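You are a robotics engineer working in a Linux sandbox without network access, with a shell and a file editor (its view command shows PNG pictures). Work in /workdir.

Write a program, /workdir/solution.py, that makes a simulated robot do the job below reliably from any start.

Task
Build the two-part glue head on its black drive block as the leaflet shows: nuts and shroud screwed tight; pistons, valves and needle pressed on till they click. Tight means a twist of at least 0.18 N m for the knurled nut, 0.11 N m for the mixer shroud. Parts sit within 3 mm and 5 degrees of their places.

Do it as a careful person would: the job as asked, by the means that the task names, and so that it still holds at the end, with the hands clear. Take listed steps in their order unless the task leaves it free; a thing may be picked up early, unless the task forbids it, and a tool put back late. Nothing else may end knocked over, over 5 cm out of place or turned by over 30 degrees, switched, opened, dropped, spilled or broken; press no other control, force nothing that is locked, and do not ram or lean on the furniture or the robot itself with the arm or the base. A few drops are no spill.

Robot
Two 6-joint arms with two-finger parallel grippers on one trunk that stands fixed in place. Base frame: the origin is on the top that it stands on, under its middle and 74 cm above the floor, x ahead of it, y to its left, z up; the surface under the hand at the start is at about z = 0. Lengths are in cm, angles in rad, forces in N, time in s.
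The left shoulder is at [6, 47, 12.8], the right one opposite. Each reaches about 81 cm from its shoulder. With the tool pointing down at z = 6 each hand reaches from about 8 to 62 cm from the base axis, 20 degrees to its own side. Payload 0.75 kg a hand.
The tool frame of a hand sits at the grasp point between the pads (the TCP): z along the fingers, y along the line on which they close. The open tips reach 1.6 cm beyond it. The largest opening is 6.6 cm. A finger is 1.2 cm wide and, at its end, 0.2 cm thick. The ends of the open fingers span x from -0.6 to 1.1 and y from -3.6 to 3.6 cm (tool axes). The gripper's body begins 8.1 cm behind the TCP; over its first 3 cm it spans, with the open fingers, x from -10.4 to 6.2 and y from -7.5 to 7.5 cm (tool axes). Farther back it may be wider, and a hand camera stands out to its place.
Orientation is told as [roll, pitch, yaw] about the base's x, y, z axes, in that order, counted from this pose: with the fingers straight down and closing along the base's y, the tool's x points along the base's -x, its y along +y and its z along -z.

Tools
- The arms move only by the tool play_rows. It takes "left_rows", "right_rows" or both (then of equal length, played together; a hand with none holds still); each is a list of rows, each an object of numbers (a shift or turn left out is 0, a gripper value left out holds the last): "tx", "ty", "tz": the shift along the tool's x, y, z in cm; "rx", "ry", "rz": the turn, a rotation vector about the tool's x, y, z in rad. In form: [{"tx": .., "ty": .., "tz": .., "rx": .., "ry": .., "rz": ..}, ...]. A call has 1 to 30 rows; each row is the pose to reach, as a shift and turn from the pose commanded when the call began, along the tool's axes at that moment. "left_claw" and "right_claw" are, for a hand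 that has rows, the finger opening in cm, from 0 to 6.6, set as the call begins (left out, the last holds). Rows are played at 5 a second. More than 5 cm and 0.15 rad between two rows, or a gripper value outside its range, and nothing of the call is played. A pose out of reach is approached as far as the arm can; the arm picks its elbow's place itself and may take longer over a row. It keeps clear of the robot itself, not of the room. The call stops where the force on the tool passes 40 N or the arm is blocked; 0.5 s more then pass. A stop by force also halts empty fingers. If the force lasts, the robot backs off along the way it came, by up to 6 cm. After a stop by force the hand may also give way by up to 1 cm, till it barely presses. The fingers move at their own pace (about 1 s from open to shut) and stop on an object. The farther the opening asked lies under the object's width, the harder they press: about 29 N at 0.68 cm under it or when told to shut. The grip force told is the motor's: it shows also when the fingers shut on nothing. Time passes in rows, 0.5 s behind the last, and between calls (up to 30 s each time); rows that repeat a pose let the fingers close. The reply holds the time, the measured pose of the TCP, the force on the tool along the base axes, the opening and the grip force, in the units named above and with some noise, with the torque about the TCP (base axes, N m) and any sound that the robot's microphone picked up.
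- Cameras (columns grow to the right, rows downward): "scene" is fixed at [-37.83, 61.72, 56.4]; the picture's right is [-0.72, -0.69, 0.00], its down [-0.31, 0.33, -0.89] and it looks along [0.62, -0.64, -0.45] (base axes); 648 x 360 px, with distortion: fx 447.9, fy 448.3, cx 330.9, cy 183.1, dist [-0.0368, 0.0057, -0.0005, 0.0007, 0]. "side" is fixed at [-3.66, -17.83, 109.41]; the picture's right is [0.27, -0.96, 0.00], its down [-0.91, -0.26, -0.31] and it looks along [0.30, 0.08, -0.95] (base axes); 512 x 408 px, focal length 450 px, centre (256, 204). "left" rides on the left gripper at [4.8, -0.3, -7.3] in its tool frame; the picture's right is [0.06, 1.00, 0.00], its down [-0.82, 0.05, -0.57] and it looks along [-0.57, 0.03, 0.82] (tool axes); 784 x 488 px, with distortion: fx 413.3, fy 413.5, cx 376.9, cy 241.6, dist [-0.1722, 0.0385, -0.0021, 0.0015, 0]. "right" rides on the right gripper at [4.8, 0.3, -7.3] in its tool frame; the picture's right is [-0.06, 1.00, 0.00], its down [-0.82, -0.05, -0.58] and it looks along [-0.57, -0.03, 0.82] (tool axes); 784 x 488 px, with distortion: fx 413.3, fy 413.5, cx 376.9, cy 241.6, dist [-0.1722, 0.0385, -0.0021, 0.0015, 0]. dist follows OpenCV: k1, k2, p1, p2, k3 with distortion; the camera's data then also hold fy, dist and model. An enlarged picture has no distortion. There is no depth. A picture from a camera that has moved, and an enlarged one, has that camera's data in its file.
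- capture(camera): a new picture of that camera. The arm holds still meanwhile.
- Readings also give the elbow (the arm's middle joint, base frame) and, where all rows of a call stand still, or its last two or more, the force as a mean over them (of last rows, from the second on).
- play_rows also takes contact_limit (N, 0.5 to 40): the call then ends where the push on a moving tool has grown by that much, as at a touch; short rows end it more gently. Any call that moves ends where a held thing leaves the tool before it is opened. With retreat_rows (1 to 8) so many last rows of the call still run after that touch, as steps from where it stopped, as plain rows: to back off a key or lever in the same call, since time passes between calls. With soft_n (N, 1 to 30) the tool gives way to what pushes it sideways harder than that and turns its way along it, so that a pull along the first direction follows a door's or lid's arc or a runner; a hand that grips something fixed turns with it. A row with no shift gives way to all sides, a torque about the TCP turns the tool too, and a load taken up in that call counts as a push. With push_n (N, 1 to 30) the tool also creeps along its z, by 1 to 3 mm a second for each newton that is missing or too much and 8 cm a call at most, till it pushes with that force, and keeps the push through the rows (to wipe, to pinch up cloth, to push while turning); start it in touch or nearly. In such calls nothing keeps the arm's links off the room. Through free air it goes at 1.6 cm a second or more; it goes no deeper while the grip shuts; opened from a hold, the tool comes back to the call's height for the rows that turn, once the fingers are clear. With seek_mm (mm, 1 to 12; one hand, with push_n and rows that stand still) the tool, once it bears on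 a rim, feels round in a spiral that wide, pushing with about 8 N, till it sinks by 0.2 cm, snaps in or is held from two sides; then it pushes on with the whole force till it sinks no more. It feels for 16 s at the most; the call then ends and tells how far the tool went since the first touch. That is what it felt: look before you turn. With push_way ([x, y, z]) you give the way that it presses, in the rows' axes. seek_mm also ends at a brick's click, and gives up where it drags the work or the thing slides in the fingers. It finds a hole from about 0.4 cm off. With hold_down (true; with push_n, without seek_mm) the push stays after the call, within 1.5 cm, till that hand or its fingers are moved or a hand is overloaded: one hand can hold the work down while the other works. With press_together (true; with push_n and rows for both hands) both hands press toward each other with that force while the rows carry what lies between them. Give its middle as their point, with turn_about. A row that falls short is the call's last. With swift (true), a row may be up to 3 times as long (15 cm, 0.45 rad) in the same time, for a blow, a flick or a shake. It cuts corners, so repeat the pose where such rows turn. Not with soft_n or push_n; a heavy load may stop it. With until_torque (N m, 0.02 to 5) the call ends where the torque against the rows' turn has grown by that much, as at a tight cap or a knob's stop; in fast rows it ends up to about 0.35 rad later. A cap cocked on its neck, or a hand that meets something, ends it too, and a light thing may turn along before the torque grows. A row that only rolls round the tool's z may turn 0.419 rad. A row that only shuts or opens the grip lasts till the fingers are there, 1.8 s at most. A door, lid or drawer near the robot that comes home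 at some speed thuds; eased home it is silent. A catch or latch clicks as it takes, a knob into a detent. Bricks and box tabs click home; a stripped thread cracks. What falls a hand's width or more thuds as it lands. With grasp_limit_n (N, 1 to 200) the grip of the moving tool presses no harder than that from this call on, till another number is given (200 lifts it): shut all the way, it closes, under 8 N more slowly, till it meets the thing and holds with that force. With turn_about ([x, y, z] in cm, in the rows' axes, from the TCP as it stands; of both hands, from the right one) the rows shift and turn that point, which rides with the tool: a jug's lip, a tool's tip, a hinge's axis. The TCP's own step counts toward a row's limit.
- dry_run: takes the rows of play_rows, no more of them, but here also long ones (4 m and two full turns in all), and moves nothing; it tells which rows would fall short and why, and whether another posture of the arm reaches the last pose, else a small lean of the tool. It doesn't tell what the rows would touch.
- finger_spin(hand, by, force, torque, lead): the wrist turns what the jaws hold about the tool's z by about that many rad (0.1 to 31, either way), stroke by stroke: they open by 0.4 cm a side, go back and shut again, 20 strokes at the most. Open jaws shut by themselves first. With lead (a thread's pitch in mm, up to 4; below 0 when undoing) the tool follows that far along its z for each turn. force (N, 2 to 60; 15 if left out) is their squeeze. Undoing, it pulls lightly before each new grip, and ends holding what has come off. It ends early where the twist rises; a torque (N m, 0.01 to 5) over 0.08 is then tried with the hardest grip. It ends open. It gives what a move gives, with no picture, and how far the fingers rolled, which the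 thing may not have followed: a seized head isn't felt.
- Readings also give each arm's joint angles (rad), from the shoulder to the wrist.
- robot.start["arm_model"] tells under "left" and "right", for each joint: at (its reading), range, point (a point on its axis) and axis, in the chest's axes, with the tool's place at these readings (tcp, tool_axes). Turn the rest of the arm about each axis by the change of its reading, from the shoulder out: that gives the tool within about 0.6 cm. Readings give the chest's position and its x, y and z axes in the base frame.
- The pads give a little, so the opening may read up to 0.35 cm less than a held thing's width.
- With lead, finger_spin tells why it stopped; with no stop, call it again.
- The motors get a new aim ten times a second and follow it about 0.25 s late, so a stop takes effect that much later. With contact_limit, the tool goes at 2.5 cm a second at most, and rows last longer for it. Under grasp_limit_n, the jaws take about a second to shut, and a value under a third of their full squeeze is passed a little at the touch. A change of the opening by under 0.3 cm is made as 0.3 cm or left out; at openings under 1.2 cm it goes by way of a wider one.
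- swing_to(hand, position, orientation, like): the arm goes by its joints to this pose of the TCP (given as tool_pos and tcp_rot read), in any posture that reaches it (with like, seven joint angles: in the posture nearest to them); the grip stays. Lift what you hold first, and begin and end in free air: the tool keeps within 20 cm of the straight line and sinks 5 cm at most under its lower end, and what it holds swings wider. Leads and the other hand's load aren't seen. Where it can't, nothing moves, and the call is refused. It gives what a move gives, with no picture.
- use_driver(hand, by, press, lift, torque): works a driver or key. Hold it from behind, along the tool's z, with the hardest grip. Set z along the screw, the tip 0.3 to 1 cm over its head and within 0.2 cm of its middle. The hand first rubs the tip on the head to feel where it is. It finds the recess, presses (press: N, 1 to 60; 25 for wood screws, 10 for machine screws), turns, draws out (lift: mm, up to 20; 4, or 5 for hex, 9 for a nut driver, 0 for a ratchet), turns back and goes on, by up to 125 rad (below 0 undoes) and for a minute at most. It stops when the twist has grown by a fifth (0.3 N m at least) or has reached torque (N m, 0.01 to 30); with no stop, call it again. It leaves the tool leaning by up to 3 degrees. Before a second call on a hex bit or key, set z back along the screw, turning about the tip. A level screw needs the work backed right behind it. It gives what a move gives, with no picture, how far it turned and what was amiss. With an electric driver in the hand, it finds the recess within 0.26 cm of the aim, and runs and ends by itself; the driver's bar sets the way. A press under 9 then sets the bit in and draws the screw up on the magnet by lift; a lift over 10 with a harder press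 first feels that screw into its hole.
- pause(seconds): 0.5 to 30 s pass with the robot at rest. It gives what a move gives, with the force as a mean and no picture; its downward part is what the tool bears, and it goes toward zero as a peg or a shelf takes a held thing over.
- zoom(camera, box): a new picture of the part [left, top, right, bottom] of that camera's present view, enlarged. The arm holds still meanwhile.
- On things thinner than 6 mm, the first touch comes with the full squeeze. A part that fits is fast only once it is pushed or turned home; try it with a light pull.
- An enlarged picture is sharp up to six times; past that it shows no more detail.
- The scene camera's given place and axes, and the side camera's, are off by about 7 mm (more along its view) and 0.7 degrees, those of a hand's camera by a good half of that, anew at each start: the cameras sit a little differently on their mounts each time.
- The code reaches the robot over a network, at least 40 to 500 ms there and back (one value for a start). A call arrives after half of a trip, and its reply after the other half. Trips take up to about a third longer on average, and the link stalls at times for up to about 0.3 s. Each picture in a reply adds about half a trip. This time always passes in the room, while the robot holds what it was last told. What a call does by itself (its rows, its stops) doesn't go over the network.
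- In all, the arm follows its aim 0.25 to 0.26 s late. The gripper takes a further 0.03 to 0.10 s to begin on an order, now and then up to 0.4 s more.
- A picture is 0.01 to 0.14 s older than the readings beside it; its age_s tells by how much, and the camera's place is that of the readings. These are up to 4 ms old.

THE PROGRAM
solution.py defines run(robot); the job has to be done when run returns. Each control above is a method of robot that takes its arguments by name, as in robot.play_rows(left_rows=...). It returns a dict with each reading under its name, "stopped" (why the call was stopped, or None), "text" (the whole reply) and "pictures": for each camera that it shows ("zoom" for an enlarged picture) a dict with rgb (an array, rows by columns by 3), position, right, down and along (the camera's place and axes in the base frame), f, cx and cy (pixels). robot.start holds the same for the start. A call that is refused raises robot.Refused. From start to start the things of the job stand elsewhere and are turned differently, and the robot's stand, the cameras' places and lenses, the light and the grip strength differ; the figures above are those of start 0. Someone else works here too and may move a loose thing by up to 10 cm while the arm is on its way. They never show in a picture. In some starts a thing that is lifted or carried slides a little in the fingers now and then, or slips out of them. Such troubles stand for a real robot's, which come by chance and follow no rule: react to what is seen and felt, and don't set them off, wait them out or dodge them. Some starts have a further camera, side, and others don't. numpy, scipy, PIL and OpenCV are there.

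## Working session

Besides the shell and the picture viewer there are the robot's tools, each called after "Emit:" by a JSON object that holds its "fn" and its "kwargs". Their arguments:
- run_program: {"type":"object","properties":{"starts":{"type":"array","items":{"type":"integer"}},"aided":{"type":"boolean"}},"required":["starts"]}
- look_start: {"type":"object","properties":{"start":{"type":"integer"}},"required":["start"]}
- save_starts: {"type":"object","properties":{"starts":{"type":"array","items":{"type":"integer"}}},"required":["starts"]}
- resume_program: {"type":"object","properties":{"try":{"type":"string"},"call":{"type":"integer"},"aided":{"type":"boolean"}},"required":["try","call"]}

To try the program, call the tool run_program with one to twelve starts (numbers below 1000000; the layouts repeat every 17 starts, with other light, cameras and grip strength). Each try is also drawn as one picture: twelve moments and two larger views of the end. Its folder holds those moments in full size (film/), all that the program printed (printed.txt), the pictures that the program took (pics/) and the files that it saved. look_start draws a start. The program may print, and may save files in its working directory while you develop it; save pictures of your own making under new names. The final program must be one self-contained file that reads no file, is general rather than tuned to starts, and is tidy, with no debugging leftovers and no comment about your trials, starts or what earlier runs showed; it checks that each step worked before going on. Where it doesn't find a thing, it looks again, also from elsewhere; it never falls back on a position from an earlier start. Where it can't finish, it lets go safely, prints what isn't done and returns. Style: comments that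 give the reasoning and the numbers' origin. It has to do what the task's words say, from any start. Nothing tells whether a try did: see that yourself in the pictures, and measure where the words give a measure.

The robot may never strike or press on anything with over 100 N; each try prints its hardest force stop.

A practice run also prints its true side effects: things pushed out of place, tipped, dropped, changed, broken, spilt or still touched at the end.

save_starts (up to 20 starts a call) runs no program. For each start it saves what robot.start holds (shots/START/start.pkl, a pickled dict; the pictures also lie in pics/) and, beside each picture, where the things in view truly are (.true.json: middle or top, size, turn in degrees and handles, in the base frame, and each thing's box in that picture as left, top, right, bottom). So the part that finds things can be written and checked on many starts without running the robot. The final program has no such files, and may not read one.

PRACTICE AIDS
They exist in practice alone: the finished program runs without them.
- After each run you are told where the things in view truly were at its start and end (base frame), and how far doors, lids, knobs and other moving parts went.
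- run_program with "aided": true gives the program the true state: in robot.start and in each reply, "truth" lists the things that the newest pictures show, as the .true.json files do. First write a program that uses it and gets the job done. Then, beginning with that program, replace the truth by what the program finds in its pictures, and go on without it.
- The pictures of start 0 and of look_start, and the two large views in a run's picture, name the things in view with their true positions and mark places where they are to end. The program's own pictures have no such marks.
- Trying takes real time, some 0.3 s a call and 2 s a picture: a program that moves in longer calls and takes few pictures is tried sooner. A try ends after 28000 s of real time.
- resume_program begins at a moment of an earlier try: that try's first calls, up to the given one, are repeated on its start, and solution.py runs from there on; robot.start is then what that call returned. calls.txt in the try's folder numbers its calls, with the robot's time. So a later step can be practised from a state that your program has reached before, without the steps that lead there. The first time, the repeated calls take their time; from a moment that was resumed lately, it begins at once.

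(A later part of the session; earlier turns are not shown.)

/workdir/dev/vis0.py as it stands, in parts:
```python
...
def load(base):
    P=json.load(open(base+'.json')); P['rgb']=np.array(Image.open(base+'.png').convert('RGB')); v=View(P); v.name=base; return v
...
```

```bash
cd /workdir; cat dev/dl.py dev/mock.py dev/plantest.py dev/layouts.py dev/mont.py; cat dev/ba.py | head -120; ls shots/1 shots/1/pics; ls runs
```

```text
"""development helpers (not part of the final program)"""
import numpy as np, pickle, time
from scipy.spatial.transform import Rotation as Rot
R0=np.diag([-1.,1,-1])
def rpy2R(r): return Rot.from_euler('xyz',r).as_matrix()@R0
def R2rpy(R): return Rot.from_matrix(R@R0).as_euler('xyz')
def rv(v): return Rot.from_rotvec(v).as_matrix()
def lg(R): return Rot.from_matrix(R).as_rotvec()
class Log:
    def __init__(s,robot):
        s.r=robot; s.log=[('start',{},s.strip(robot.start))]; s.last=dict(robot.start); s.Refused=robot.Refused; s.start=robot.start
    def strip(s,r):
        r=dict(r)
        r['pictures']={k:{a:b for a,b in v.items() if a!='rgb'} for k,v in r.get('pictures',{}).items()}
        return r
    def __getattr__(s,n):
        def f(**k):
            t=time.time()
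            r=getattr(s.r,n)(**k)
            d=s.strip(r); d['wall']=time.time()-t
            s.log.append((n,k,d))
            s.last.update({a:b for a,b in r.items() if a not in('pictures',)})
            return r
        return f
    def save(s): pickle.dump(s.log,open('log.pkl','wb'))
    def pose(s,h): return np.array(s.last[h+'_tool_pos']), rpy2R(s.last[h+'_tcp_rot'])
def lookat(target,yaw,tilt,dist,roll=0):
    """tool pose whose camera axis passes through target"""
    R=rv([0,0,yaw])@rv([0,tilt,0])@rv([roll,0,0])@R0
    cam=np.array([4.8,0,-7.3]); al=np.array([-0.57,0,0.82])
    return np.array(target)-R@(cam+al*dist), R
def go(L,h,p,R,n=None,claw=None,**kw):
    p0,Rm=L.pose(h)
    d=Rm.T@(np.array(p)-p0); w=lg(Rm.T@R)
    if n is None: n=int(max(1,np.ceil(np.linalg.norm(d)/3),np.ceil(np.linalg.norm(w)/0.12)))
    rows=[dict(zip(('tx','ty','tz','rx','ry','rz'),map(float,np.r_[d,w]*(i+1)/n))) for i in range(n)]
    a={h+'_rows':rows}
    if claw is not None: a[h+'_claw']=claw
    return L.play_rows(**a,**kw)
SH={'left':np.array([6,47,12.8]),'right':np.array([6,-47,12.8])}
SG={'left':-1,'right':1}
L1=np.hypot(6,30); A1=np.arctan2(6,30); L2=30.; L3=19.98
LO=np.array([-3.054,-1.815,0.035,-3.054,-1.832,-3.054]); HI=np.array([3.054,1.221,3.106,3.054,2.199,3.054])
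def Rx(a): c,s=np.cos(a),np.sin(a); return np.array([[1,0,0],[0,c,-s],[0,s,c]])
def Ry(a): c,s=np.cos(a),np.sin(a); return np.array([[c,0,s],[0,1,0],[-s,0,c]])
def Rz(a): c,s=np.cos(a),np.sin(a); return np.array([[c,-s,0],[s,c,0],[0,0,1]])
def q6(q7): q=np.array(q7); return q[[0,1,3,4,5,6]]
def fk(h,q):
    g=SG[h]
    R=Rz(g*q[0])@Ry(q[1]); e=SH[h]+R@[6,0,30]
    R=R@Ry(q[2]); w=e+R@[0,0,L2]
    R=R@Rz(g*q[3])@Ry(q[4])@Rz(g*q[5])
    return w+R@[0,0,L3],R,e,w
def ik(h,p,R):
    g=SG[h]; w=np.array(p)-R[:,2]*L3-SH[h]
    a=np.arctan2(w[1],w[0]); r=np.hypot(w[0],w[1]); d=np.hypot(r,w[2])
    if d>L1+L2-0.05: return []
    up=np.arctan2(r,w[2])-np.arccos((L1**2+d*d-L2**2)/(2*L1*d))
    el=np.pi-np.arccos((L1**2+L2**2-d*d)/(2*L1*L2))
    q1=up-A1; q2=el+A1
    M=(Rz(a)@Ry(q1+q2)).T@R
    out=[]
    for s in (1,-1):
        b=s*np.arccos(np.clip(M[2,2],-1,1)); a3=np.arctan2(s*M[1,2],s*M[0,2]); a5=np.arctan2(s*M[2,1],-s*M[2,0])
        q=np.array([g*a,q1,q2,g*a3,b,g*a5])
        if np.all(q>LO) and np.all(q<HI): out.append(q)
    return out
def camproj(P,X):
    import cv2
    X=np.atleast_2d(np.array(X,float))-P['position']
    x=X@P['right']/(X@P['along']); y=X@P['down']/(X@P['along'])
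    if P.get('dist') is not None:
        k1,k2,p1,p2,k3=P['dist']; r=x*x+y*y; g=1+k1*r+k2*r*r
        x,y=x*g+2*p1*x*y+p2*(r+2*x*x), y*g+p1*(r+2*y*y)+2*p2*x*y
    return np.c_[x*P['f']+P['cx'],y*P.get('fy',P['f'])+P['cy']]
def zoomat(L,cam,P,X,k):
    u,v=camproj(P,X)[0]; H,W=P['rgb'].shape[:2]
    u=np.clip(u,W/k/2,W-W/k/2); v=np.clip(v,H/k/2,H-H/k/2)
    return L.zoom(camera=cam,box=[int(round(x)) for x in (u-W/k/2,v-H/k/2,u+W/k/2,v+H/k/2)])
class A:
    def __init__(s,L,h): s.L=L; s.h=h; s.cmd=None; s.rec=[]
    def qm(s):
        p,R=s.L.pose(s.h); q0=q6(s.L.last[s.h+'_joint angles']); c=ik(s.h,p,R)
        return min(c,key=lambda q:abs(q-q0).sum()) if c else q0
    def swing(s,q):
        p,R,_,_=fk(s.h,q); s.L.swing_to(hand=s.h,position=list(map(float,p)),orientation=list(map(float,R2rpy(R))),like=[float(x) for x in np.insert(q,2,0)]); s.cmd=(p,R); s.qc=np.array(q)
    def path(s,qs,claw=None,**kw):
        p0,R0_=s.cmd; rows=[]
        for q in qs:
            p,R,_,_=fk(s.h,q); rows.append(dict(zip(('tx','ty','tz','rx','ry','rz'),map(float,np.r_[R0_.T@(p-p0),lg(R0_.T@R)]))))
        a={s.h+'_rows':rows}
        if claw is not None: a[s.h+'_claw']=claw
        r=s.L.play_rows(**a,**kw); s.cmd=(p,R); s.qc=np.array(q); return r
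    def to(s,q,n=None,**kw):
        if n is None:
            p,R,_,_=fk(s.h,q); n=int(max(1,np.ceil(np.linalg.norm(p-s.cmd[0])/3),np.ceil(abs(q-s.qc).sum()/.13)))
        return s.path([s.qc+(q-s.qc)*(i+1)/n for i in range(n)],**kw)
"""kinematic stand-in for the robot, to catch plain errors offline"""
import sys,pickle,numpy as np
sys.path[:0]=['/workdir/dev','/workdir']; sys.dont_write_bytecode=True
from dl import *
import solution as S
class Mock:
    class Refused(Exception): pass
    def __init__(s,n):
        s.start=pickle.load(open(f'/workdir/shots/{n}/start.pkl','rb')); s.q={h:q6(s.start[h+'_joint angles']) for h in SH}; s.op={h:6.6 for h in SH}; s.t=0; s.n=0; s.trace=[]
        s.A={h:S.Arm(s,h) for h in SH}; s.cmd={h:s.A[h].aim for h in SH}
    def rep(s):
        s.n+=1; r=dict(clock=s.t,stopped=None,text='',pictures={},truth=[])
        for h in SH:
            p,R,_,_=fk(h,s.q[h]); r.update({h+'_tool_pos':p,h+'_tcp_rot':R2rpy(R),h+'_joint angles':np.insert(s.q[h],2,0),h+'_opening':s.op[h],h+'_grip_force':0,h+'_contact_force':[0,0,0],h+'_torque':[0,0,0]})
        return r
    def play_rows(s,**k):
        for h in SH:
            if h+'_rows' not in k: continue
            rows=k[h+'_rows']; assert 1<=len(rows)<=30; p0,R0_=s.cmd[h][:3,3],s.cmd[h][:3,:3]; pp,Rp=p0,R0_
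            for r in rows:
                v=np.array([r.get(x,0) for x in ('tx','ty','tz','rx','ry','rz')]); p=p0+R0_@v[:3]; R=R0_@rv(v[3:])
                assert np.linalg.norm(p-pp)<=5 and np.linalg.norm(lg(Rp.T@R))<=(.15 if abs(lg(Rp.T@R)[:2]).max()>1e-6 else .419),(p-pp,lg(Rp.T@R)); pp,Rp=p,R
                c=ik(h,p,R); assert c,(h,p); q=min(c,key=lambda q:abs(q-s.q[h]).sum()); assert -1.14<q[0]<1.345,q; sag,fr=s.A[h].drag(s.q[h]); q=q-sag
                s.q[h]=np.clip(s.q[h],q-fr,q+fr); s.trace.append((h,s.q[h]))
            s.cmd[h]=S.pose(p,R); s.op[h]=k.get(h+'_claw',s.op[h]); s.t+=len(rows)*.2+.9
        return s.rep()
    def __getattr__(s,n): return lambda **k:s.rep()
if __name__=='__main__':
    import os; os.chdir('/tmp'); m=Mock(int(sys.argv[1])); S.Arm.press=lambda *a,**k:True; S.run(m); print('calls',m.n,'t',m.t)
import sys,time; sys.path.insert(0,'/workdir/dev')
from layouts import *
sys.path.insert(0,'/workdir'); sys.dont_write_bytecode=True
from solution import *
np.set_printoptions(precision=1,suppress=True,linewidth=200)
KINDS={k.name:k for k in(LARGE_PISTON,SMALL_PISTON,RESIN_BARREL,HARDENER_BARREL,MANIFOLD,NUT,VALVE,MIXER,SHROUD,NEEDLE)}
STEPS=[(LARGE_PISTON,2.1,4.6,1),(SMALL_PISTON,-2.1,4.6,1),(RESIN_BARREL,2.1,3.4,3),(HARDENER_BARREL,-2.1,3.4,3),(MANIFOLD,0,7.9,3.2),(NUT,6.4,10.4,1.2),(NUT,-6.4,10.4,1.2),(VALVE,2.9,9.4,1),(VALVE,-2.9,9.4,1),(MIXER,0,12.96,.94),(SHROUD,0,12.13,7.6),(NEEDLE,0,18.8,.9)]
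def world(n,rng=None):
    b=pickle.load(open('/workdir/dev/blocks.pkl','rb'))[n]; B=np.array([min((14.5,19.5,24.5),key=lambda x:abs(x-b[0])),np.clip(b[1],-8,7),0])
    things=[Thing(BLOCK,pose(B)),Thing(POST,pose())]; parts=[]
    for o in truths(n):
        c=np.array(o['centre']); yaw=np.radians(o['yaw'])
        if o['name']=='leaflet': things.append(Thing(LEAFLET,pose([c[0],c[1],0],about(2,yaw+np.pi/2))@pose([-9.65,0,0],about(1,LEAFLET_SLOPE)),1.))
        if o['name']=='peg board': things.append(Thing(PEG_BOARD,pose([c[0],c[1],0],about(2,yaw+np.pi/2))))
        if o['name'] in KINDS:
            k=KINDS[o['name']]; ly=o['tilt']>30
            T=resting(k,c[:2],(yaw+np.pi if rng is None else rng.random()*6.28) if ly else yaw+np.pi/2,ly); T[2,3]+=max(0,c[2]-carry(T,Z*k.height/2)[2]); parts.append(Thing(k,T))
    return B,things,parts


def desc(c):
    G=c.grasp; lean=np.degrees(np.arccos(-G.pose[2,2]))*np.sign(G.pose[2,0]+1e-9)
    return '%s%d%s(%.1f,%.1f)%s'%(c.arm.side[0].upper(),round(lean),'*' if G.makeshift else '',*c.c,'' if c.to_seat else '>' if c.goal[2,2]>.7 else '~') if np.isfinite(c.cost) else 'FAIL'
if __name__=='__main__':
  for n in map(int,sys.argv[1:]):
    class R: start=pickle.load(open(f'/workdir/shots/{n}/start.pkl','rb'))
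    arms=[Arm(R,'left'),Arm(R,'right')]; B,things,parts=world(n); out=[]; t0=time.time(); todo=[]
    for kind,y,z,entry in STEPS:
        seatp=pose(B+[0,y,z]); todo.append((min((p for p in parts if p.kind is kind and p not in [t[0] for t in todo]),key=lambda p:np.linalg.norm(p.middle-seatp[:3,3])),seatp,entry))
    for i,(p,seatp,entry) in enumerate(todo):
        kind=p.kind; built=[Thing(q.kind,s) for q,s,_ in todo[:i]]; G=proper_grasps(kind)
        then,bare=(Station(arms,Room(t),G,kind,p.pose).costs.min() for t in(things+built,things))
        if i and (then>bare+3 or then>8):
            now=things+[o for o in parts if o is not p]
            c=Carry(arms,Room(now),kind,p.pose,seatp,entry+1.3,Room(now+built)); out.append('EARLY '+kind.name.split()[-1][:4]+':'+desc(c))
            if np.isfinite(c.cost): p.pose=c.goal
    for p,seatp,entry in todo:
        kind=p.kind; s=kind.name.split()[-1][:4]+':'; room=Room(things+[o for o in parts if o is not p])
        for k in range(5):
            c=Carry(arms,room,kind,p.pose,seatp,entry+1.3); s+=desc(c); p.pose=c.goal
            if c.to_seat or np.isinf(c.cost): break
        p.pose=seatp
        if '>' in s or '~' in s or 'F' in s or '*' in s or max(c.c)>2.9 or (kind is NUT and '0(' not in s): out.append(s)
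    print(n,'%.0fs'%(time.time()-t0),' '.join(out),flush=True)
"""true layouts from the saved starts, with made-up headings for lying parts"""
import json,glob,pickle,runpy,sys,numpy as np
sys.path.insert(0,'/workdir/dev')
def truths(n):
    T={}
    for f in sorted(glob.glob(f'/workdir/shots/{n}/pics/*.true.json')):
        d=json.load(open(f)); d=d if isinstance(d,list) else d.get('things',d)
        for o in d: T[(o['name'],tuple(round(x) for x in o['centre']))]=o
    return list(T.values())
import sys
from PIL import Image, ImageDraw
def mont(files,out,cols=3,scale=0.66):
    ims=[Image.open(f).convert('RGB') if isinstance(f,str) else Image.fromarray(f) for f in files]
    w,h=int(max(i.size[0] for i in ims)*scale),int(max(i.size[1] for i in ims)*scale)
    W=Image.new('RGB',(w*cols,h*((len(ims)+cols-1)//cols)))
    for i,(im,f) in enumerate(zip(ims,files)):
        im=im.resize((int(im.size[0]*scale),int(im.size[1]*scale)),Image.LANCZOS)
        ImageDraw.Draw(im).text((3,3),f.split('/')[-1] if isinstance(f,str) else str(i),fill=(255,255,0))
        W.paste(im,((i%cols)*w,(i//cols)*h))
    W.save(out)
if __name__=='__main__':
    mont(sys.argv[3:],'/workdir/pics/m.png',int(sys.argv[1]),float(sys.argv[2]))
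import sys,glob,pickle; sys.path.insert(0,'/workdir/dev')
from vis0 import *
from dl import *
import kin1, blockfit
from mont import mont
np.set_printoptions(precision=3,suppress=True,linewidth=160)
def lathe_model(prof,crease=(),rings=(),top=()):
    def f(c):
        E=[lathe_edges(prof,c,crease=crease)]
        for r,z in rings:
            P,T,ok=ring_edges(np.array([0,0,z]),r,c,32); E.append((P,T,((c-P)[:,:2]*P[:,:2]).sum(1)>0.2*r*np.linalg.norm(c)))
        for r,z in top:
            P,T,ok=ring_edges(np.array([0,0,z]),r,c,20); E.append((P,T,ok if z>.1 else ~ok))
        return cat(E)
    return f,lambda c,P:lathe_hides(prof,c,P)
def m_block(d):
    def hide(c,P):
        o=box_hides(d['kx'],d['ky'],0,d['kz'],c,P)
        for p,xy,_ in blockfit.block(d,c)[3]: o|=lathe_hides(p,c,P,xy)
        return o
    return (lambda c:blockfit.block(d,c)[:3]),hide
def m_barrel(d):
    R,H,c=d['R'],d['H'],d['c']
    return lathe_model([(R-c,0),(R,c),(R,H-c),(R-c,H)],(2,),[(R,d['z0']),(R,d['z1']),(R,d['z2']),(R,d['z3'])],[(d['ri'],H)])
def m_piston(d):
    R,H,c=d['R'],d['H'],d['c']
    return lathe_model([(R-d['c0'],0),(R,d['c0']),(R,H-c),(R-c,H)],(2,),[(R,d['z0']),(R,d['z1']),(R,d['z2']),(R,d['z3'])])
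def m_nut(d): return lathe_model([(d['r'],0),(d['r'],d['z']),(d['R'],d['z']),(d['R'],d['H'])],(3,),(),[(d['ri'],d['H'])])
def m_valve(d):
    r,R,H=d['r'],d['R'],d['H']
    return lathe_model([(r-d['c0'],0),(r,d['c0']),(r,d['z']),(R,d['z']),(R,H-d['c']),(R-d['c'],H)],(3,),[(r,d['z0']),(r,d['z1']),(r,d['z2']),(r,d['z3'])],[(d['ri'],H)])
def m_shroud(d): return lathe_model([(d['R'],0),(d['R'],d['z']),(d['r'],d['z']),(d['r'],d['H'])],(0,1,3),(),[(d['rb'],0),(d['ri'],d['H'])])
def m_mixer(d): return lathe_model([(d['R'],0),(d['R'],d['z0']),(d['r'],d['z1']),(d['r'],d['z2']),(d['t'],d['z3']),(d['t'],d['H']-d['c']),(d['t']-d['c'],d['H'])],(1,5))
def m_needle(d): return lathe_model([(d['R'],0),(d['R'],d['z0']),(d['r'],d['z1']),(d['t'],d['z1']),(d['t'],d['H'])],(0,))
def m_manifold(d):
    prof=[(d['R'],d['h']),(d['R'],d['z0']),(d['r'],d['z0']),(d['r'],d['z1']),(d['t'],d['z1']),(d['t'],d['H']-d['c']),(d['t']-d['c'],d['H'])]
    def f(c):
        E=[lathe_edges(prof,c,crease=(1,3)),box_edges(d['x'],d['y'],d['b'],d['h'],d['ch'],c,True)]
        for g in(1,-1):
            E+=[square_edges([-d['lx'],g*d['ly'],d['h']],[d['lh'],0,0],[0,d['lh'],0],c),square_edges([-d['x'],g*d['sy'],d['sz']],[0,0,d['sh']],[0,d['sh'],0],c),
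                ring_edges(np.array([0,g*d['vy'],d['h']]),d['vr'],c,24),ring_edges(np.array([0,g*d['ty'],d['h']-.1]),d['tr'],c,16)]
        return cat(E)
    return f,lambda c,P:lathe_hides(prof,c,P)|box_hides(d['x'],d['y'],d['b'],d['h'],c,P)
def m_peg(d):
    def f(c): return box_edges(d['x'],d['y'],0,d['h'],.1,c,False)
    return f,lambda c,P:box_hides(d['x'],d['y'],0,d['h'],c,P)
S={'block':(m_block,dict(blockfit.D0)),
 'resin':(m_barrel,dict(R=1.8,H=5,c=.08,z0=.6,z1=.72,z2=4.28,z3=4.4,ri=1.55)),
 'hard':(m_barrel,dict(R=1.4,H=5,c=.08,z0=.6,z1=.72,z2=4.28,z3=4.4,ri=1.15)),
 'lp':(m_piston,dict(R=1.35,H=1.8,c=.15,c0=.05,z0=.35,z1=.55,z2=1.15,z3=1.35)),
 'sp':(m_piston,dict(R=.95,H=1.8,c=.15,c0=.05,z0=.35,z1=.55,z2=1.15,z3=1.35)),
 'nut':(m_nut,dict(r=.8,z=.8,R=1.3,H=2.1,ri=.35)),
 'valve':(m_valve,dict(r=.7,R=.75,H=2.9,z=1.9,c=.06,c0=.15,z0=.28,z1=.44,z2=.74,z3=.9,ri=.3)),
 'shroud':(m_shroud,dict(R=1.4,r=1.05,z=2.4,H=5.6,rb=1.1,ri=.6)),
 'mixer':(m_mixer,dict(R=.85,r=.5,t=.28,z0=1.0,z1=1.3,z2=5.7,z3=5.8,H=6.7,c=.1)),
 'needle':(m_needle,dict(R=.6,r=.15,t=.05,z0=1.3,z1=1.8,H=2.7)),
 'manifold':(m_manifold,dict(b=.5,x=2,y=7.6,h=2.5,ch=.08,R=1.27,z0=4.3,r=.9,z1=5.1,t=.37,H=6,c=.15,lx=1.15,ly=4.5,lh=.5,sy=2.1,sz=1.5,sh=.7,vy=2.9,vr=.8,ty=6.4,tr=.42)),
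 'peg':(m_peg,dict(x=2.8,y=8.5,h=.8))}
def lying(c,a,tilt,H):
    R=Rz(a)@Ry(np.radians(tilt)); return R,np.array(c)-R[:,2]*H/2
I=np.eye(3)
O=[['block',I,[24.5,7,0]],['resin',I,[24.3,27.1,0]],['hard',I,[27.6,-9.9,0]],['manifold',Rz(np.radians(-119+90)),[36.1,24.6,0]],['mixer',I,[16.4,.7,0]],['lp',I,[37.3,3.2,0]],['sp',I,[21.5,-24.3,0]],['nut',I,[13.5,18.4,0]],['nut',I,[13.3,-29,0]],['peg',I,[35,-14.5,0]],
  ['valve',*lying([37.5,-28,.73],0,88,2.9)],['valve',*lying([9,2,.73],0,88,2.9)],['shroud',*lying([21.8,-13.3,1.35],0,95,5.6)],['needle',*lying([39.3,9,.6],0,90,2.7)]]
O=[[n,np.array(R),np.array(t,float)] for n,R,t in O]
def samples(o,Rw,tw,models):
    """edges of object o seen from the camera, with visibility"""
    n,R,t=o; P,T,ok=models[n][0](R.T@(tw-t)); W=P@R.T+t
    for n2,R2,t2 in O:
        if np.linalg.norm(t2-t)<22: ok=ok&~models[n2][1](R2.T@(tw-t2),(W-t2)@R2)
    return P,T,ok
def build(): return {k:f(d) for k,(f,d) in S.items()}
def step(views,cams,sig,shape=True,show=None):
    models=build(); names=[(k,a) for k in S for a in S[k][1]] if shape else []
    nc=len(cams); no=len(O); N=6*nc+6*no+len(names); rows=[]
    pert={(k,a):S[k][0]({**S[k][1],a:S[k][1][a]+1e-3}) for k,a in names}
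    for v,ci in views:
        Rw,tw=cams[ci]; im=None
        for oi,o in enumerate(O):
            n,R,t=o; Rc=Rw.T@R; tc=Rw.T@(t-tw)
            if tc[2]<3 or tc[2]>45: continue
            u=v.px(tc[None])[0]; m=v.f[0]*12/tc[2]
            if not(-m<u[0]<v.W+m and -m<u[1]<v.H+m): continue
            P,T,ok=samples(o,Rw,tw,models); sg=sig*max(1,v.f[0]/900)
            i,p,nn,off,w=measure(v,Rc,tc,P,T,ok,int(3*sg+3))
            if len(i)<8: continue
            X=P[i]@Rc.T+tc; G=np.stack([((v.px(X+1e-3*I[k])-p)*nn).sum(1)*1e3 for k in range(3)],1); Gw=G@Rw.T; Wp=P[i]@R.T+t
            J=[-Gw,-np.cross(Wp-tw,Gw),Gw,np.cross(Wp-t,Gw)]; idx=list(range(6*ci,6*ci+6))+list(range(6*nc+6*oi,6*nc+6*oi+6))
            for j,(k,a) in enumerate(names):
                if k==n: J.append((((pert[k,a][0](R.T@(tw-t))[0][i]-P[i])*1e3@R.T)*Gw).sum(1)[:,None]); idx.append(6*nc+6*no+j)
            dens=min(1,(v.f[0]/tc[2])/40)
            rows.append((np.hstack(J),idx,off,w,sg,dens))
            if show is not None: im=draw(v,p,soft(off,w,sg)[1],im=im)
        if show is not None and im is not None: show[v.name]=im
    x=np.zeros(N); A0=np.zeros((N,N)); b0=np.zeros(N)
    for ci in range(nc): A0[range(6*ci,6*ci+6),range(6*ci,6*ci+6)]=[100]*3+[4e4]*3
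    for oi,(n,R,t) in enumerate(O):
        k=6*nc+6*oi; stand=R[2,2]>.9
        d=np.array([30,30,1e7 if stand else 1e3,1e9 if stand else 1e2,1e9 if stand else 1e2,1e2]); 
        if 0<oi<10: d[:2]=1/.03**2*30; b0[k:k+2]=d[:2]*(T0[oi][:2]-t[:2])
        A0[range(k,k+6),range(k,k+6)]=d
        if not stand:
            H=S[n][1]['H']; a=R[:,2]*H/2; Jc=np.hstack([I,-np.cross(I,a).T@I*-1*-1]); Jc=np.hstack([I,np.cross(I,a).T]); Wt=1/.03**2*30
            A0[k:k+6,k:k+6]+=Wt*Jc.T@Jc; b0[k:k+6]+=Wt*Jc.T@(T0[oi]-t-a)
    for j,(k,a) in enumerate(names): A0[6*nc+6*no+j,6*nc+6*no+j]=300
    for it in range(4):
        A=A0.copy(); b=b0-A0@x; Q=[]
        for J,idx,off,w,sg,dens in rows:
            e,q=soft(off-(J@x[idx])[:,None],w,sg); Q.append(q); q=q*dens/sg**2
            A[np.ix_(idx,idx)]+=J.T@(J*q[:,None]); b[idx]+=J.T@(q*e)
        x+=np.linalg.solve(A,b)
    for ci in range(nc): cams[ci]=(rv(x[6*ci+3:6*ci+6])@cams[ci][0],cams[ci][1]+x[6*ci:6*ci+3])
    for oi,o in enumerate(O): k=6*nc+6*oi; o[1]=rv(x[k+3:k+6])@o[1]; o[2]=o[2]+x[k:k+3]
    for j,(k,a) in enumerate(names): S[k][1][a]+=x[6*nc+6*no+j]
    return np.concatenate(Q).mean()
T0=[t+(R[:,2]*S[n][1]['H']/2 if R[2,2]<.9 else 0) for n,R,t in O]
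if __name__=='__main__':
    X=pickle.load(open('dev/kin1.pkl','rb')); views=[];cams=[];meta=[]
    for run in('runs/005_start1','runs/007_start1'):
        for f,(h,st,d) in kin1.captures(run).items():
            if h not in X: continue
shots/1:
pics
start.pkl

shots/1/pics:
000_left.json
000_left.png
000_left.true.json
000_right.json
000_right.png
000_right.true.json
000_scene.json
000_scene.png
000_scene.true.json
000_side.json
000_side.png
000_side.true.json
002_start0
003_start1
004_start1
005_start1
006_start1
007_start1
008_start1
009_start1
009_start3
010_start1
011_start0
012_start2
012_start4
012_start5
013_start4
014_start1
015_start1
016_start1
017_start1
017_start6
017_start7
018_start1
019_start1
020_start1
021_start1
022_start1
```

```bash
cd /workdir; python3 dev/mont.py 2 1.0 shots/1/pics/000_scene.png shots/1/pics/000_side.png shots/1/pics/000_left.png shots/1/pics/000_right.png; ls runs/021_start1/pics runs/018_start1/pics runs/022_start1/pics | grep png | tr '\n' ' '
```

```text
000_left.png 000_right.png 000_scene.png 000_side.png 002_left.png 011_left.png 025_left.png 029_right.png 038_right.png 051_right.png 055_left.png 064_left.png 076_left.png 080_right.png 088_right.png 103_right.png 107_left.png 115_left.png 129_left.png 131_left.png 139_left.png 152_left.png 155_left.png 158_left.png 161_left.png 223_left.png 226_right.png 234_right.png 245_right.png 252_right.png 255_right.png 259_right.png 263_right.png 266_right.png 270_right.png 273_right.png 277_right.png 283_right.png 285_right.png 287_right.png 289_right.png 291_right.png 293_right.png 295_right.png 299_right.png 304_left.png 314_left.png 321_left.png 324_left.png 333_left.png 340_left.png 351_left.png 355_right.png 362_right.png 366_right.png 378_right.png 381_left.png 389_left.png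 403_left.png 405_left.png 413_left.png 422_left.png 432_left.png 435_left.png 438_left.png 442_left.png 448_left.png 450_left.png 454_left.png 456_left.png 468_left.png 472_left.png 479_left.png 386_left.png 397_left.png 414_left.png 415_scene.png 417_left.png 
```

View /workdir/pics/m.png

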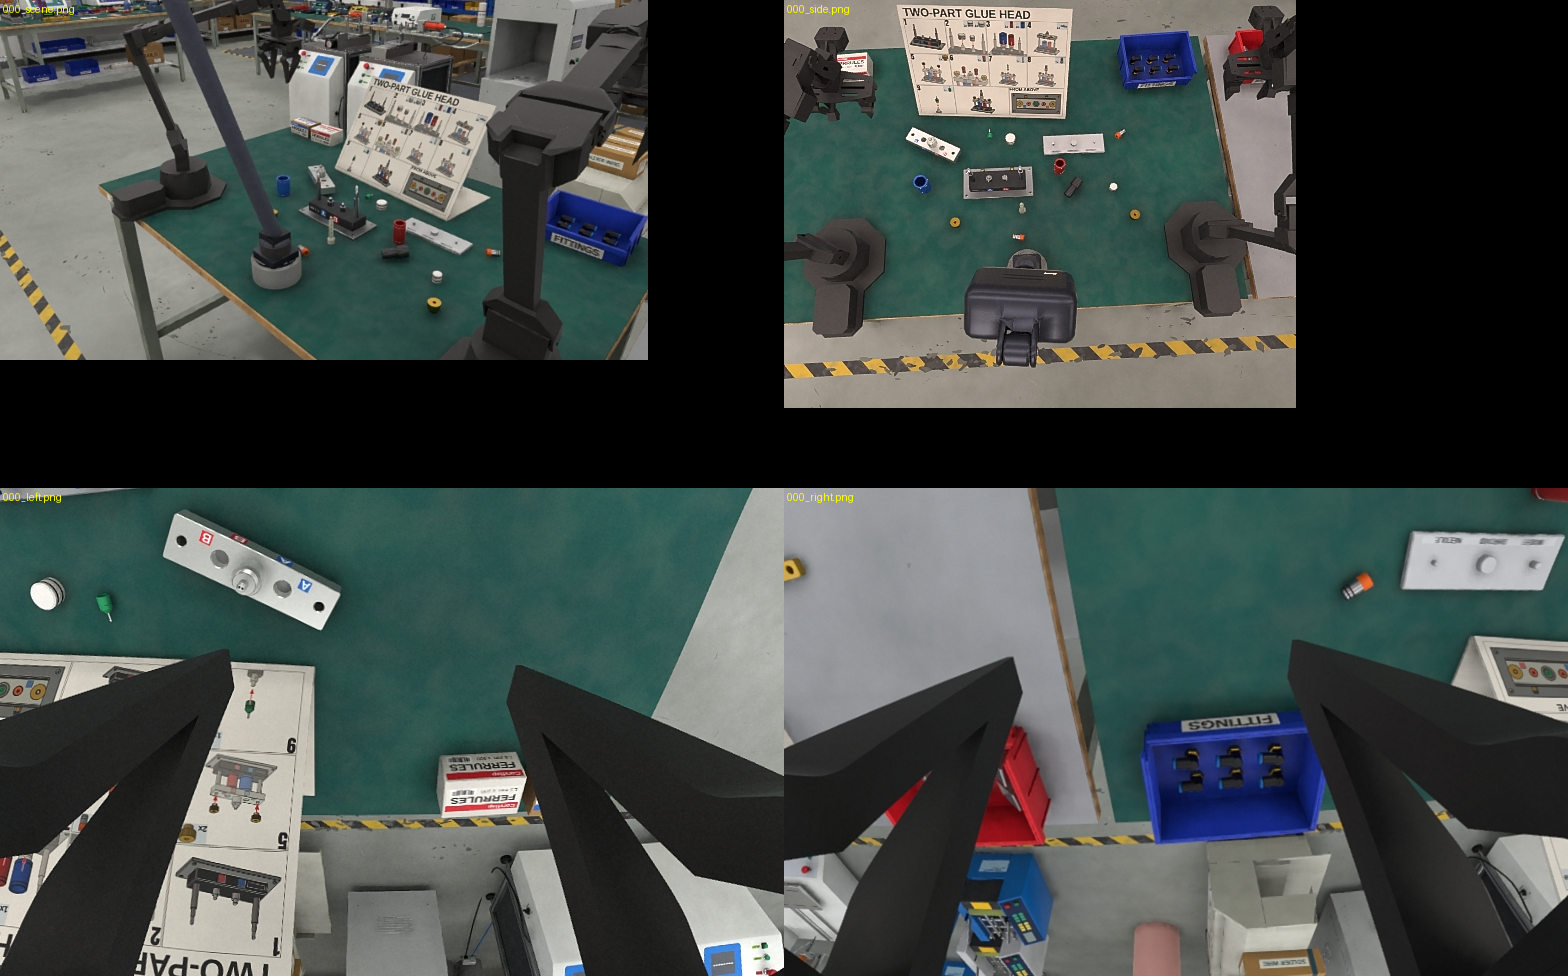

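```bash
cd /workdir; P=runs/021_start1/pics; ls $P | grep png | tr '\n' ' '; echo; ls runs/018_start1/pics | grep png | tr '\n' ' '; python3 dev/mont.py 3 .66 runs/018_start1/pics/{002_left,011_left,029_right,038_right,055_left,064_left,080_right,088_right,107_left,115_left,131_left,139_left}.png
```

```text
223_left.png 226_right.png 234_right.png 245_right.png 252_right.png 255_right.png 259_right.png 263_right.png 266_right.png 270_right.png 273_right.png 277_right.png 283_right.png 285_right.png 287_right.png 289_right.png 291_right.png 293_right.png 295_right.png 299_right.png 304_left.png 314_left.png 321_left.png 324_left.png 333_left.png 340_left.png 351_left.png 355_right.png 362_right.png 366_right.png 378_right.png 381_left.png 389_left.png 403_left.png 405_left.png 413_left.png 422_left.png 432_left.png 435_left.png 438_left.png 442_left.png 448_left.png 450_left.png 454_left.png 456_left.png 468_left.png 472_left.png 479_left.png 
000_left.png 000_right.png 000_scene.png 000_side.png 002_left.png 011_left.png 025_left.png 029_right.png 038_right.png 051_right.png 055_left.png 064_left.png 076_left.png 080_right.png 088_right.png 103_right.png 107_left.png 115_left.png 129_left.png 131_left.png 139_left.png 152_left.png 155_left.png 158_left.png 161_left.png 
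```

View /workdir/pics/m.png

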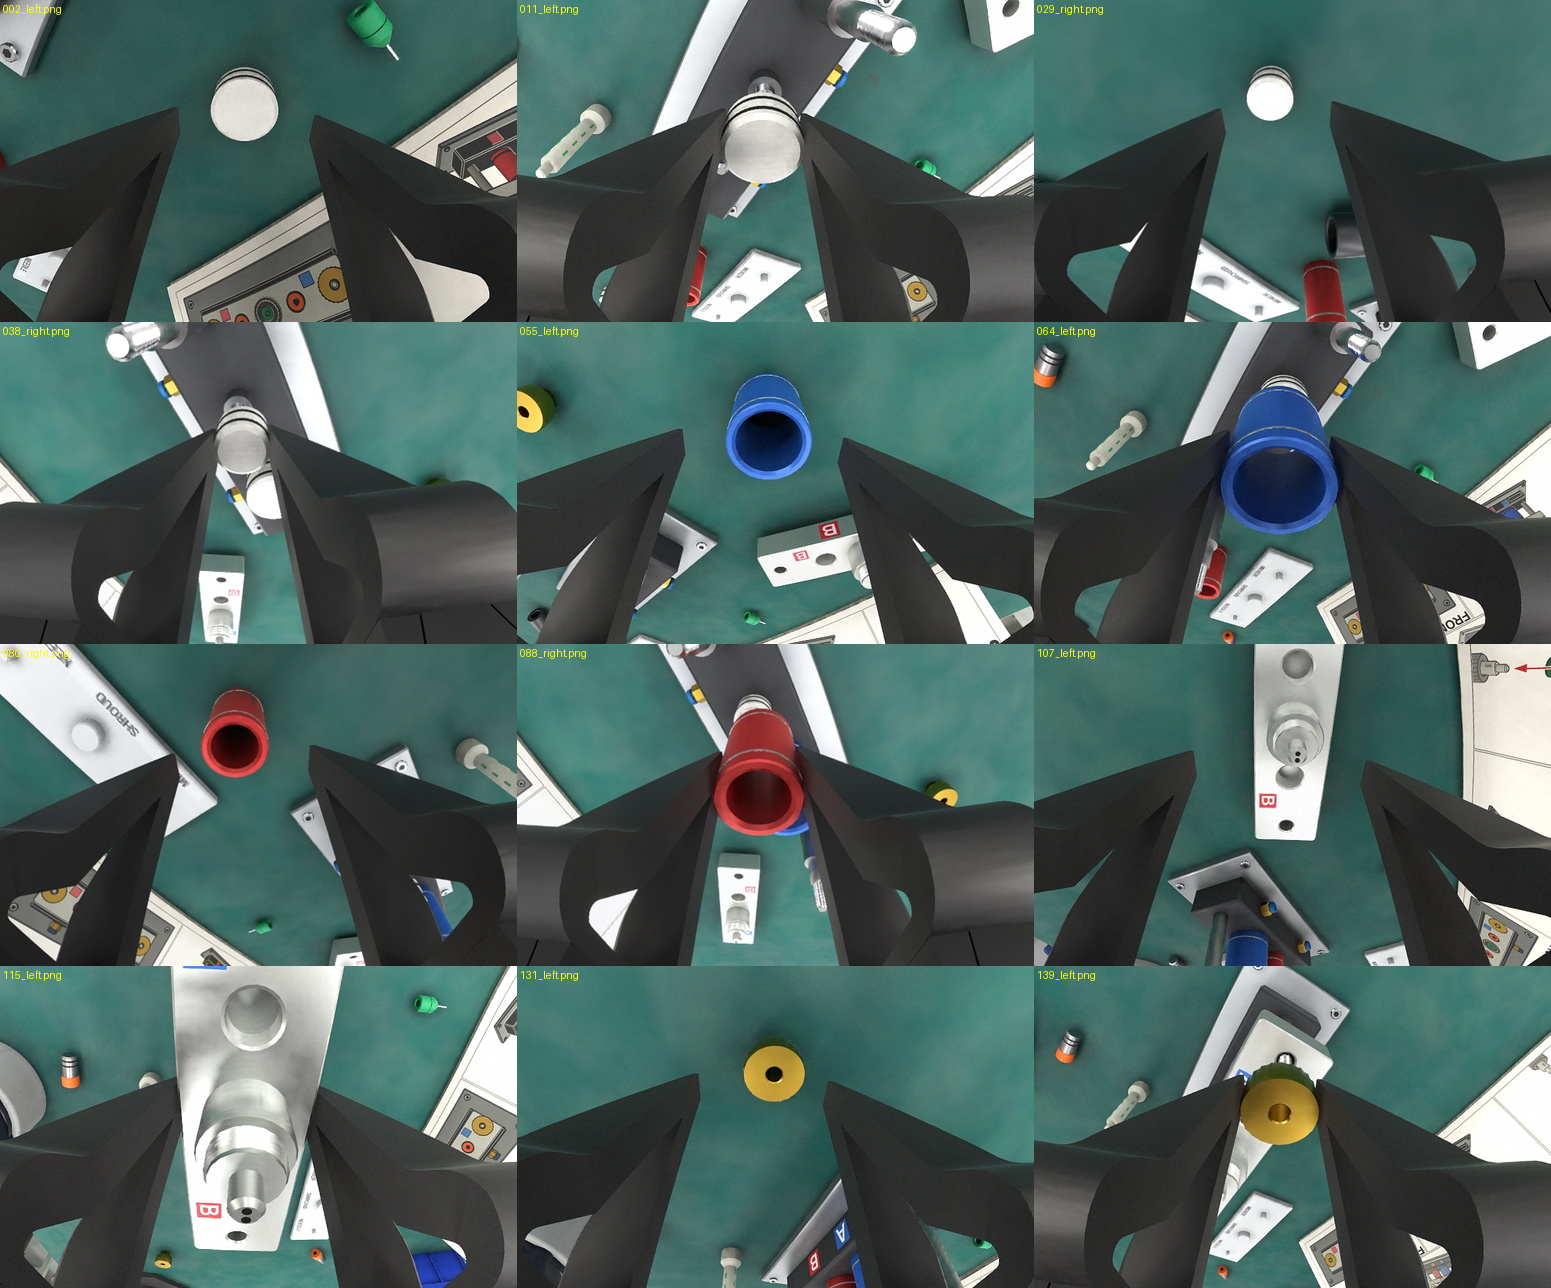

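```bash
cd /workdir; python3 dev/mont.py 3 .66 runs/021_start1/pics/{304_left,314_left,321_left,351_left,381_left,389_left,403_left,405_left,413_left,432_left,456_left,468_left}.png
```

```text
(no output)
```

View /workdir/pics/m.png

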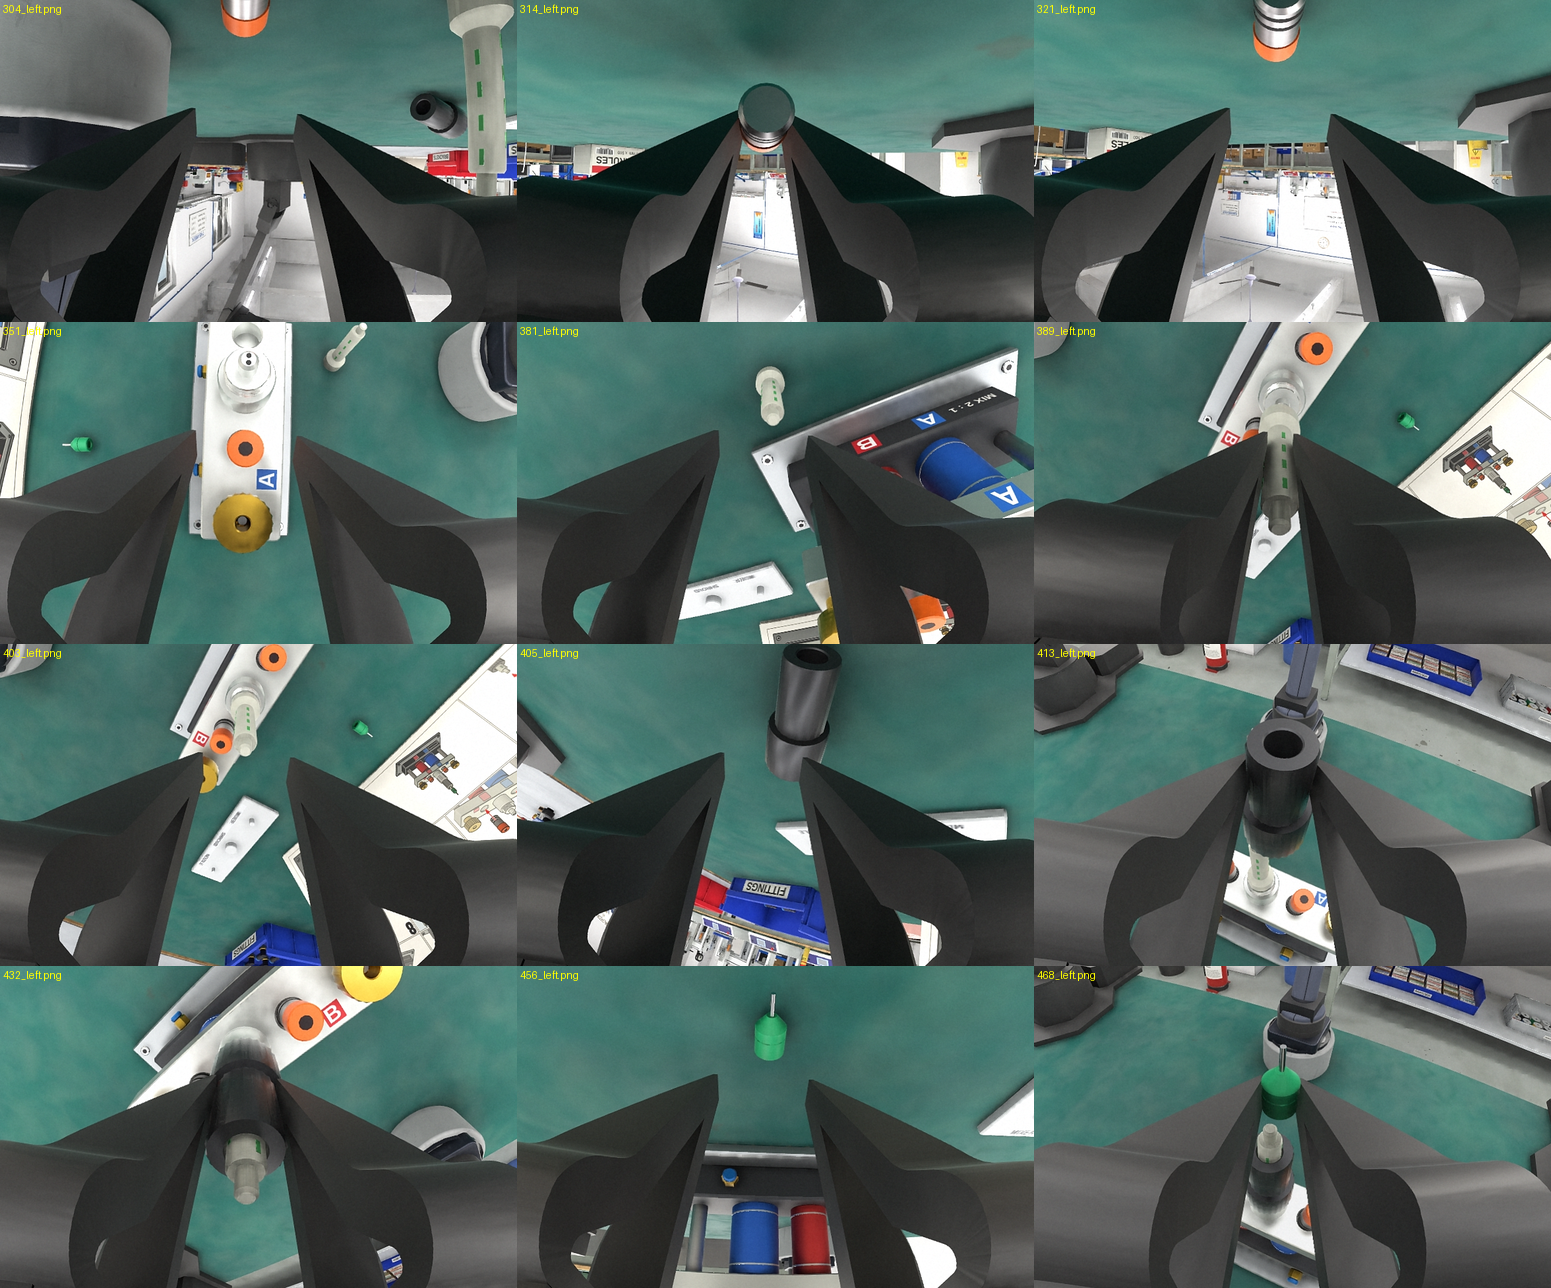

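```bash
cd /workdir; cat runs/018_start1/pics/011_left.json; echo; f=$(ls runs/007_start1/pics/*zoom*.json | head -1); cat $f; echo; python3 - <<'E'
import pickle,numpy as np
print(pickle.load(open('dev/blocks.pkl','rb')))
S=pickle.load(open('dev/ba.pkl','rb'))
S=S[0] if isinstance(S,tuple) else S
for k,v in S.items():
    d=v[1] if isinstance(v,tuple) else v
    print(k,{a:round(float(b),3) for a,b in d.items()})
E
cat dev/build.py; head -c 900 shots/1/pics/000_left.true.json
```

```text
{"position": [22.59, 13.28, 16.67], "right": [0.8225, 0.568, -0.0307], "down": [0.4947, -0.6875, 0.5316], "along": [0.2809, -0.4524, -0.8464], "f": 413.3, "cx": 376.9, "cy": 241.6, "fy": 413.5, "dist": [-0.1722, 0.0385, -0.0021, 0.0015, 0], "model": "radial", "age_s": 0.025}
{"position": [-14.8, -1.51, 109.17], "right": [-0.0503, -0.9987, 0.0], "down": [-0.9556, 0.0481, -0.2907], "along": [0.2903, -0.0146, -0.9568], "f": 2076.2, "cx": 410.2, "cy": 323.4, "age_s": 0.048}
{0: array([25.5, -4. ]), 1: array([24.5,  8.7]), 2: array([20.1,  3.6]), 3: array([23.9, -2.8]), 4: array([24.5, -3.5]), 5: array([23.7,  7.3]), 6: array([20. , -7.7]), 7: array([19.1,  3.8]), 8: array([24.5, -3.6]), 9: array([19.8,  0.5]), 10: array([25.,  8.]), 11: array([20.4, -2.8]), 12: array([19.1,  1.3]), 13: array([25. , -0.5]), 14: array([16.4, -9. ]), 15: array([23.6, -2.2]), 16: array([24.2, -3.3])}
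import sys,glob
s='\n\n'.join(open(f).read().rstrip('\n')+'\n' for f in sorted(glob.glob('/workdir/src/*.py')))
for f in sys.argv[1:]: s+='\n\n'+open(f).read()
open('/workdir/solution.py','w').write(s); compile(s,'solution.py','exec'); print(len(s.splitlines()),'lines')
{"time_s": 0.0, "things": [{"name": "resin barrel", "centre": [24.3, 27.1, 2.5], "size": [3.6, 3.6, 5.0], "yaw": 97.0, "tilt": 0, "foot_top_z": [0.0, 5.0]}, {"name": "hardener barrel", "centre": [27.6, -9.9, 2.5], "size": [2.8, 2.8, 5.0], "yaw": -47.0, "tilt": 0, "foot_top_z": [0.0, 5.0]}, {"name": "manifold", "centre": [36.1, 24.6, 3.0], "size": [15.2, 4.0, 6.0], "yaw": -119.0, "tilt": 0, "foot_top_z": [0.0, 6.0], "box": [158, 13, 343, 147]}, {"name": "mixer tube", "centre": [16.4, 0.7, 3.4], "size": [1.7, 1.7, 6.7], "yaw": 49.0, "tilt": 0, "foot_top_z": [0.0, 6.7]}, {"name": "large piston", "centre": [37.3, 3.2, 0.9], "size": [2.7, 2.7, 1.8], "yaw": 49.0, "tilt": 0, "foot_top_z": [0.0, 1.8], "box": [29, 88, 67, 124]}, {"name": "small piston", "centre": [21.5, -24.3, 0.9], "size": [1.9, 1.9, 1.8], "yaw": -148.0, "tilt": 0, "foot_top_z": [0.0, 1.8]}, {"name": "knurled nut", "centre": [13Traceback (most recent call last):
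  File "<stdin>", line 5, in <module>
AttributeError: 'list' object has no attribute 'items'
```

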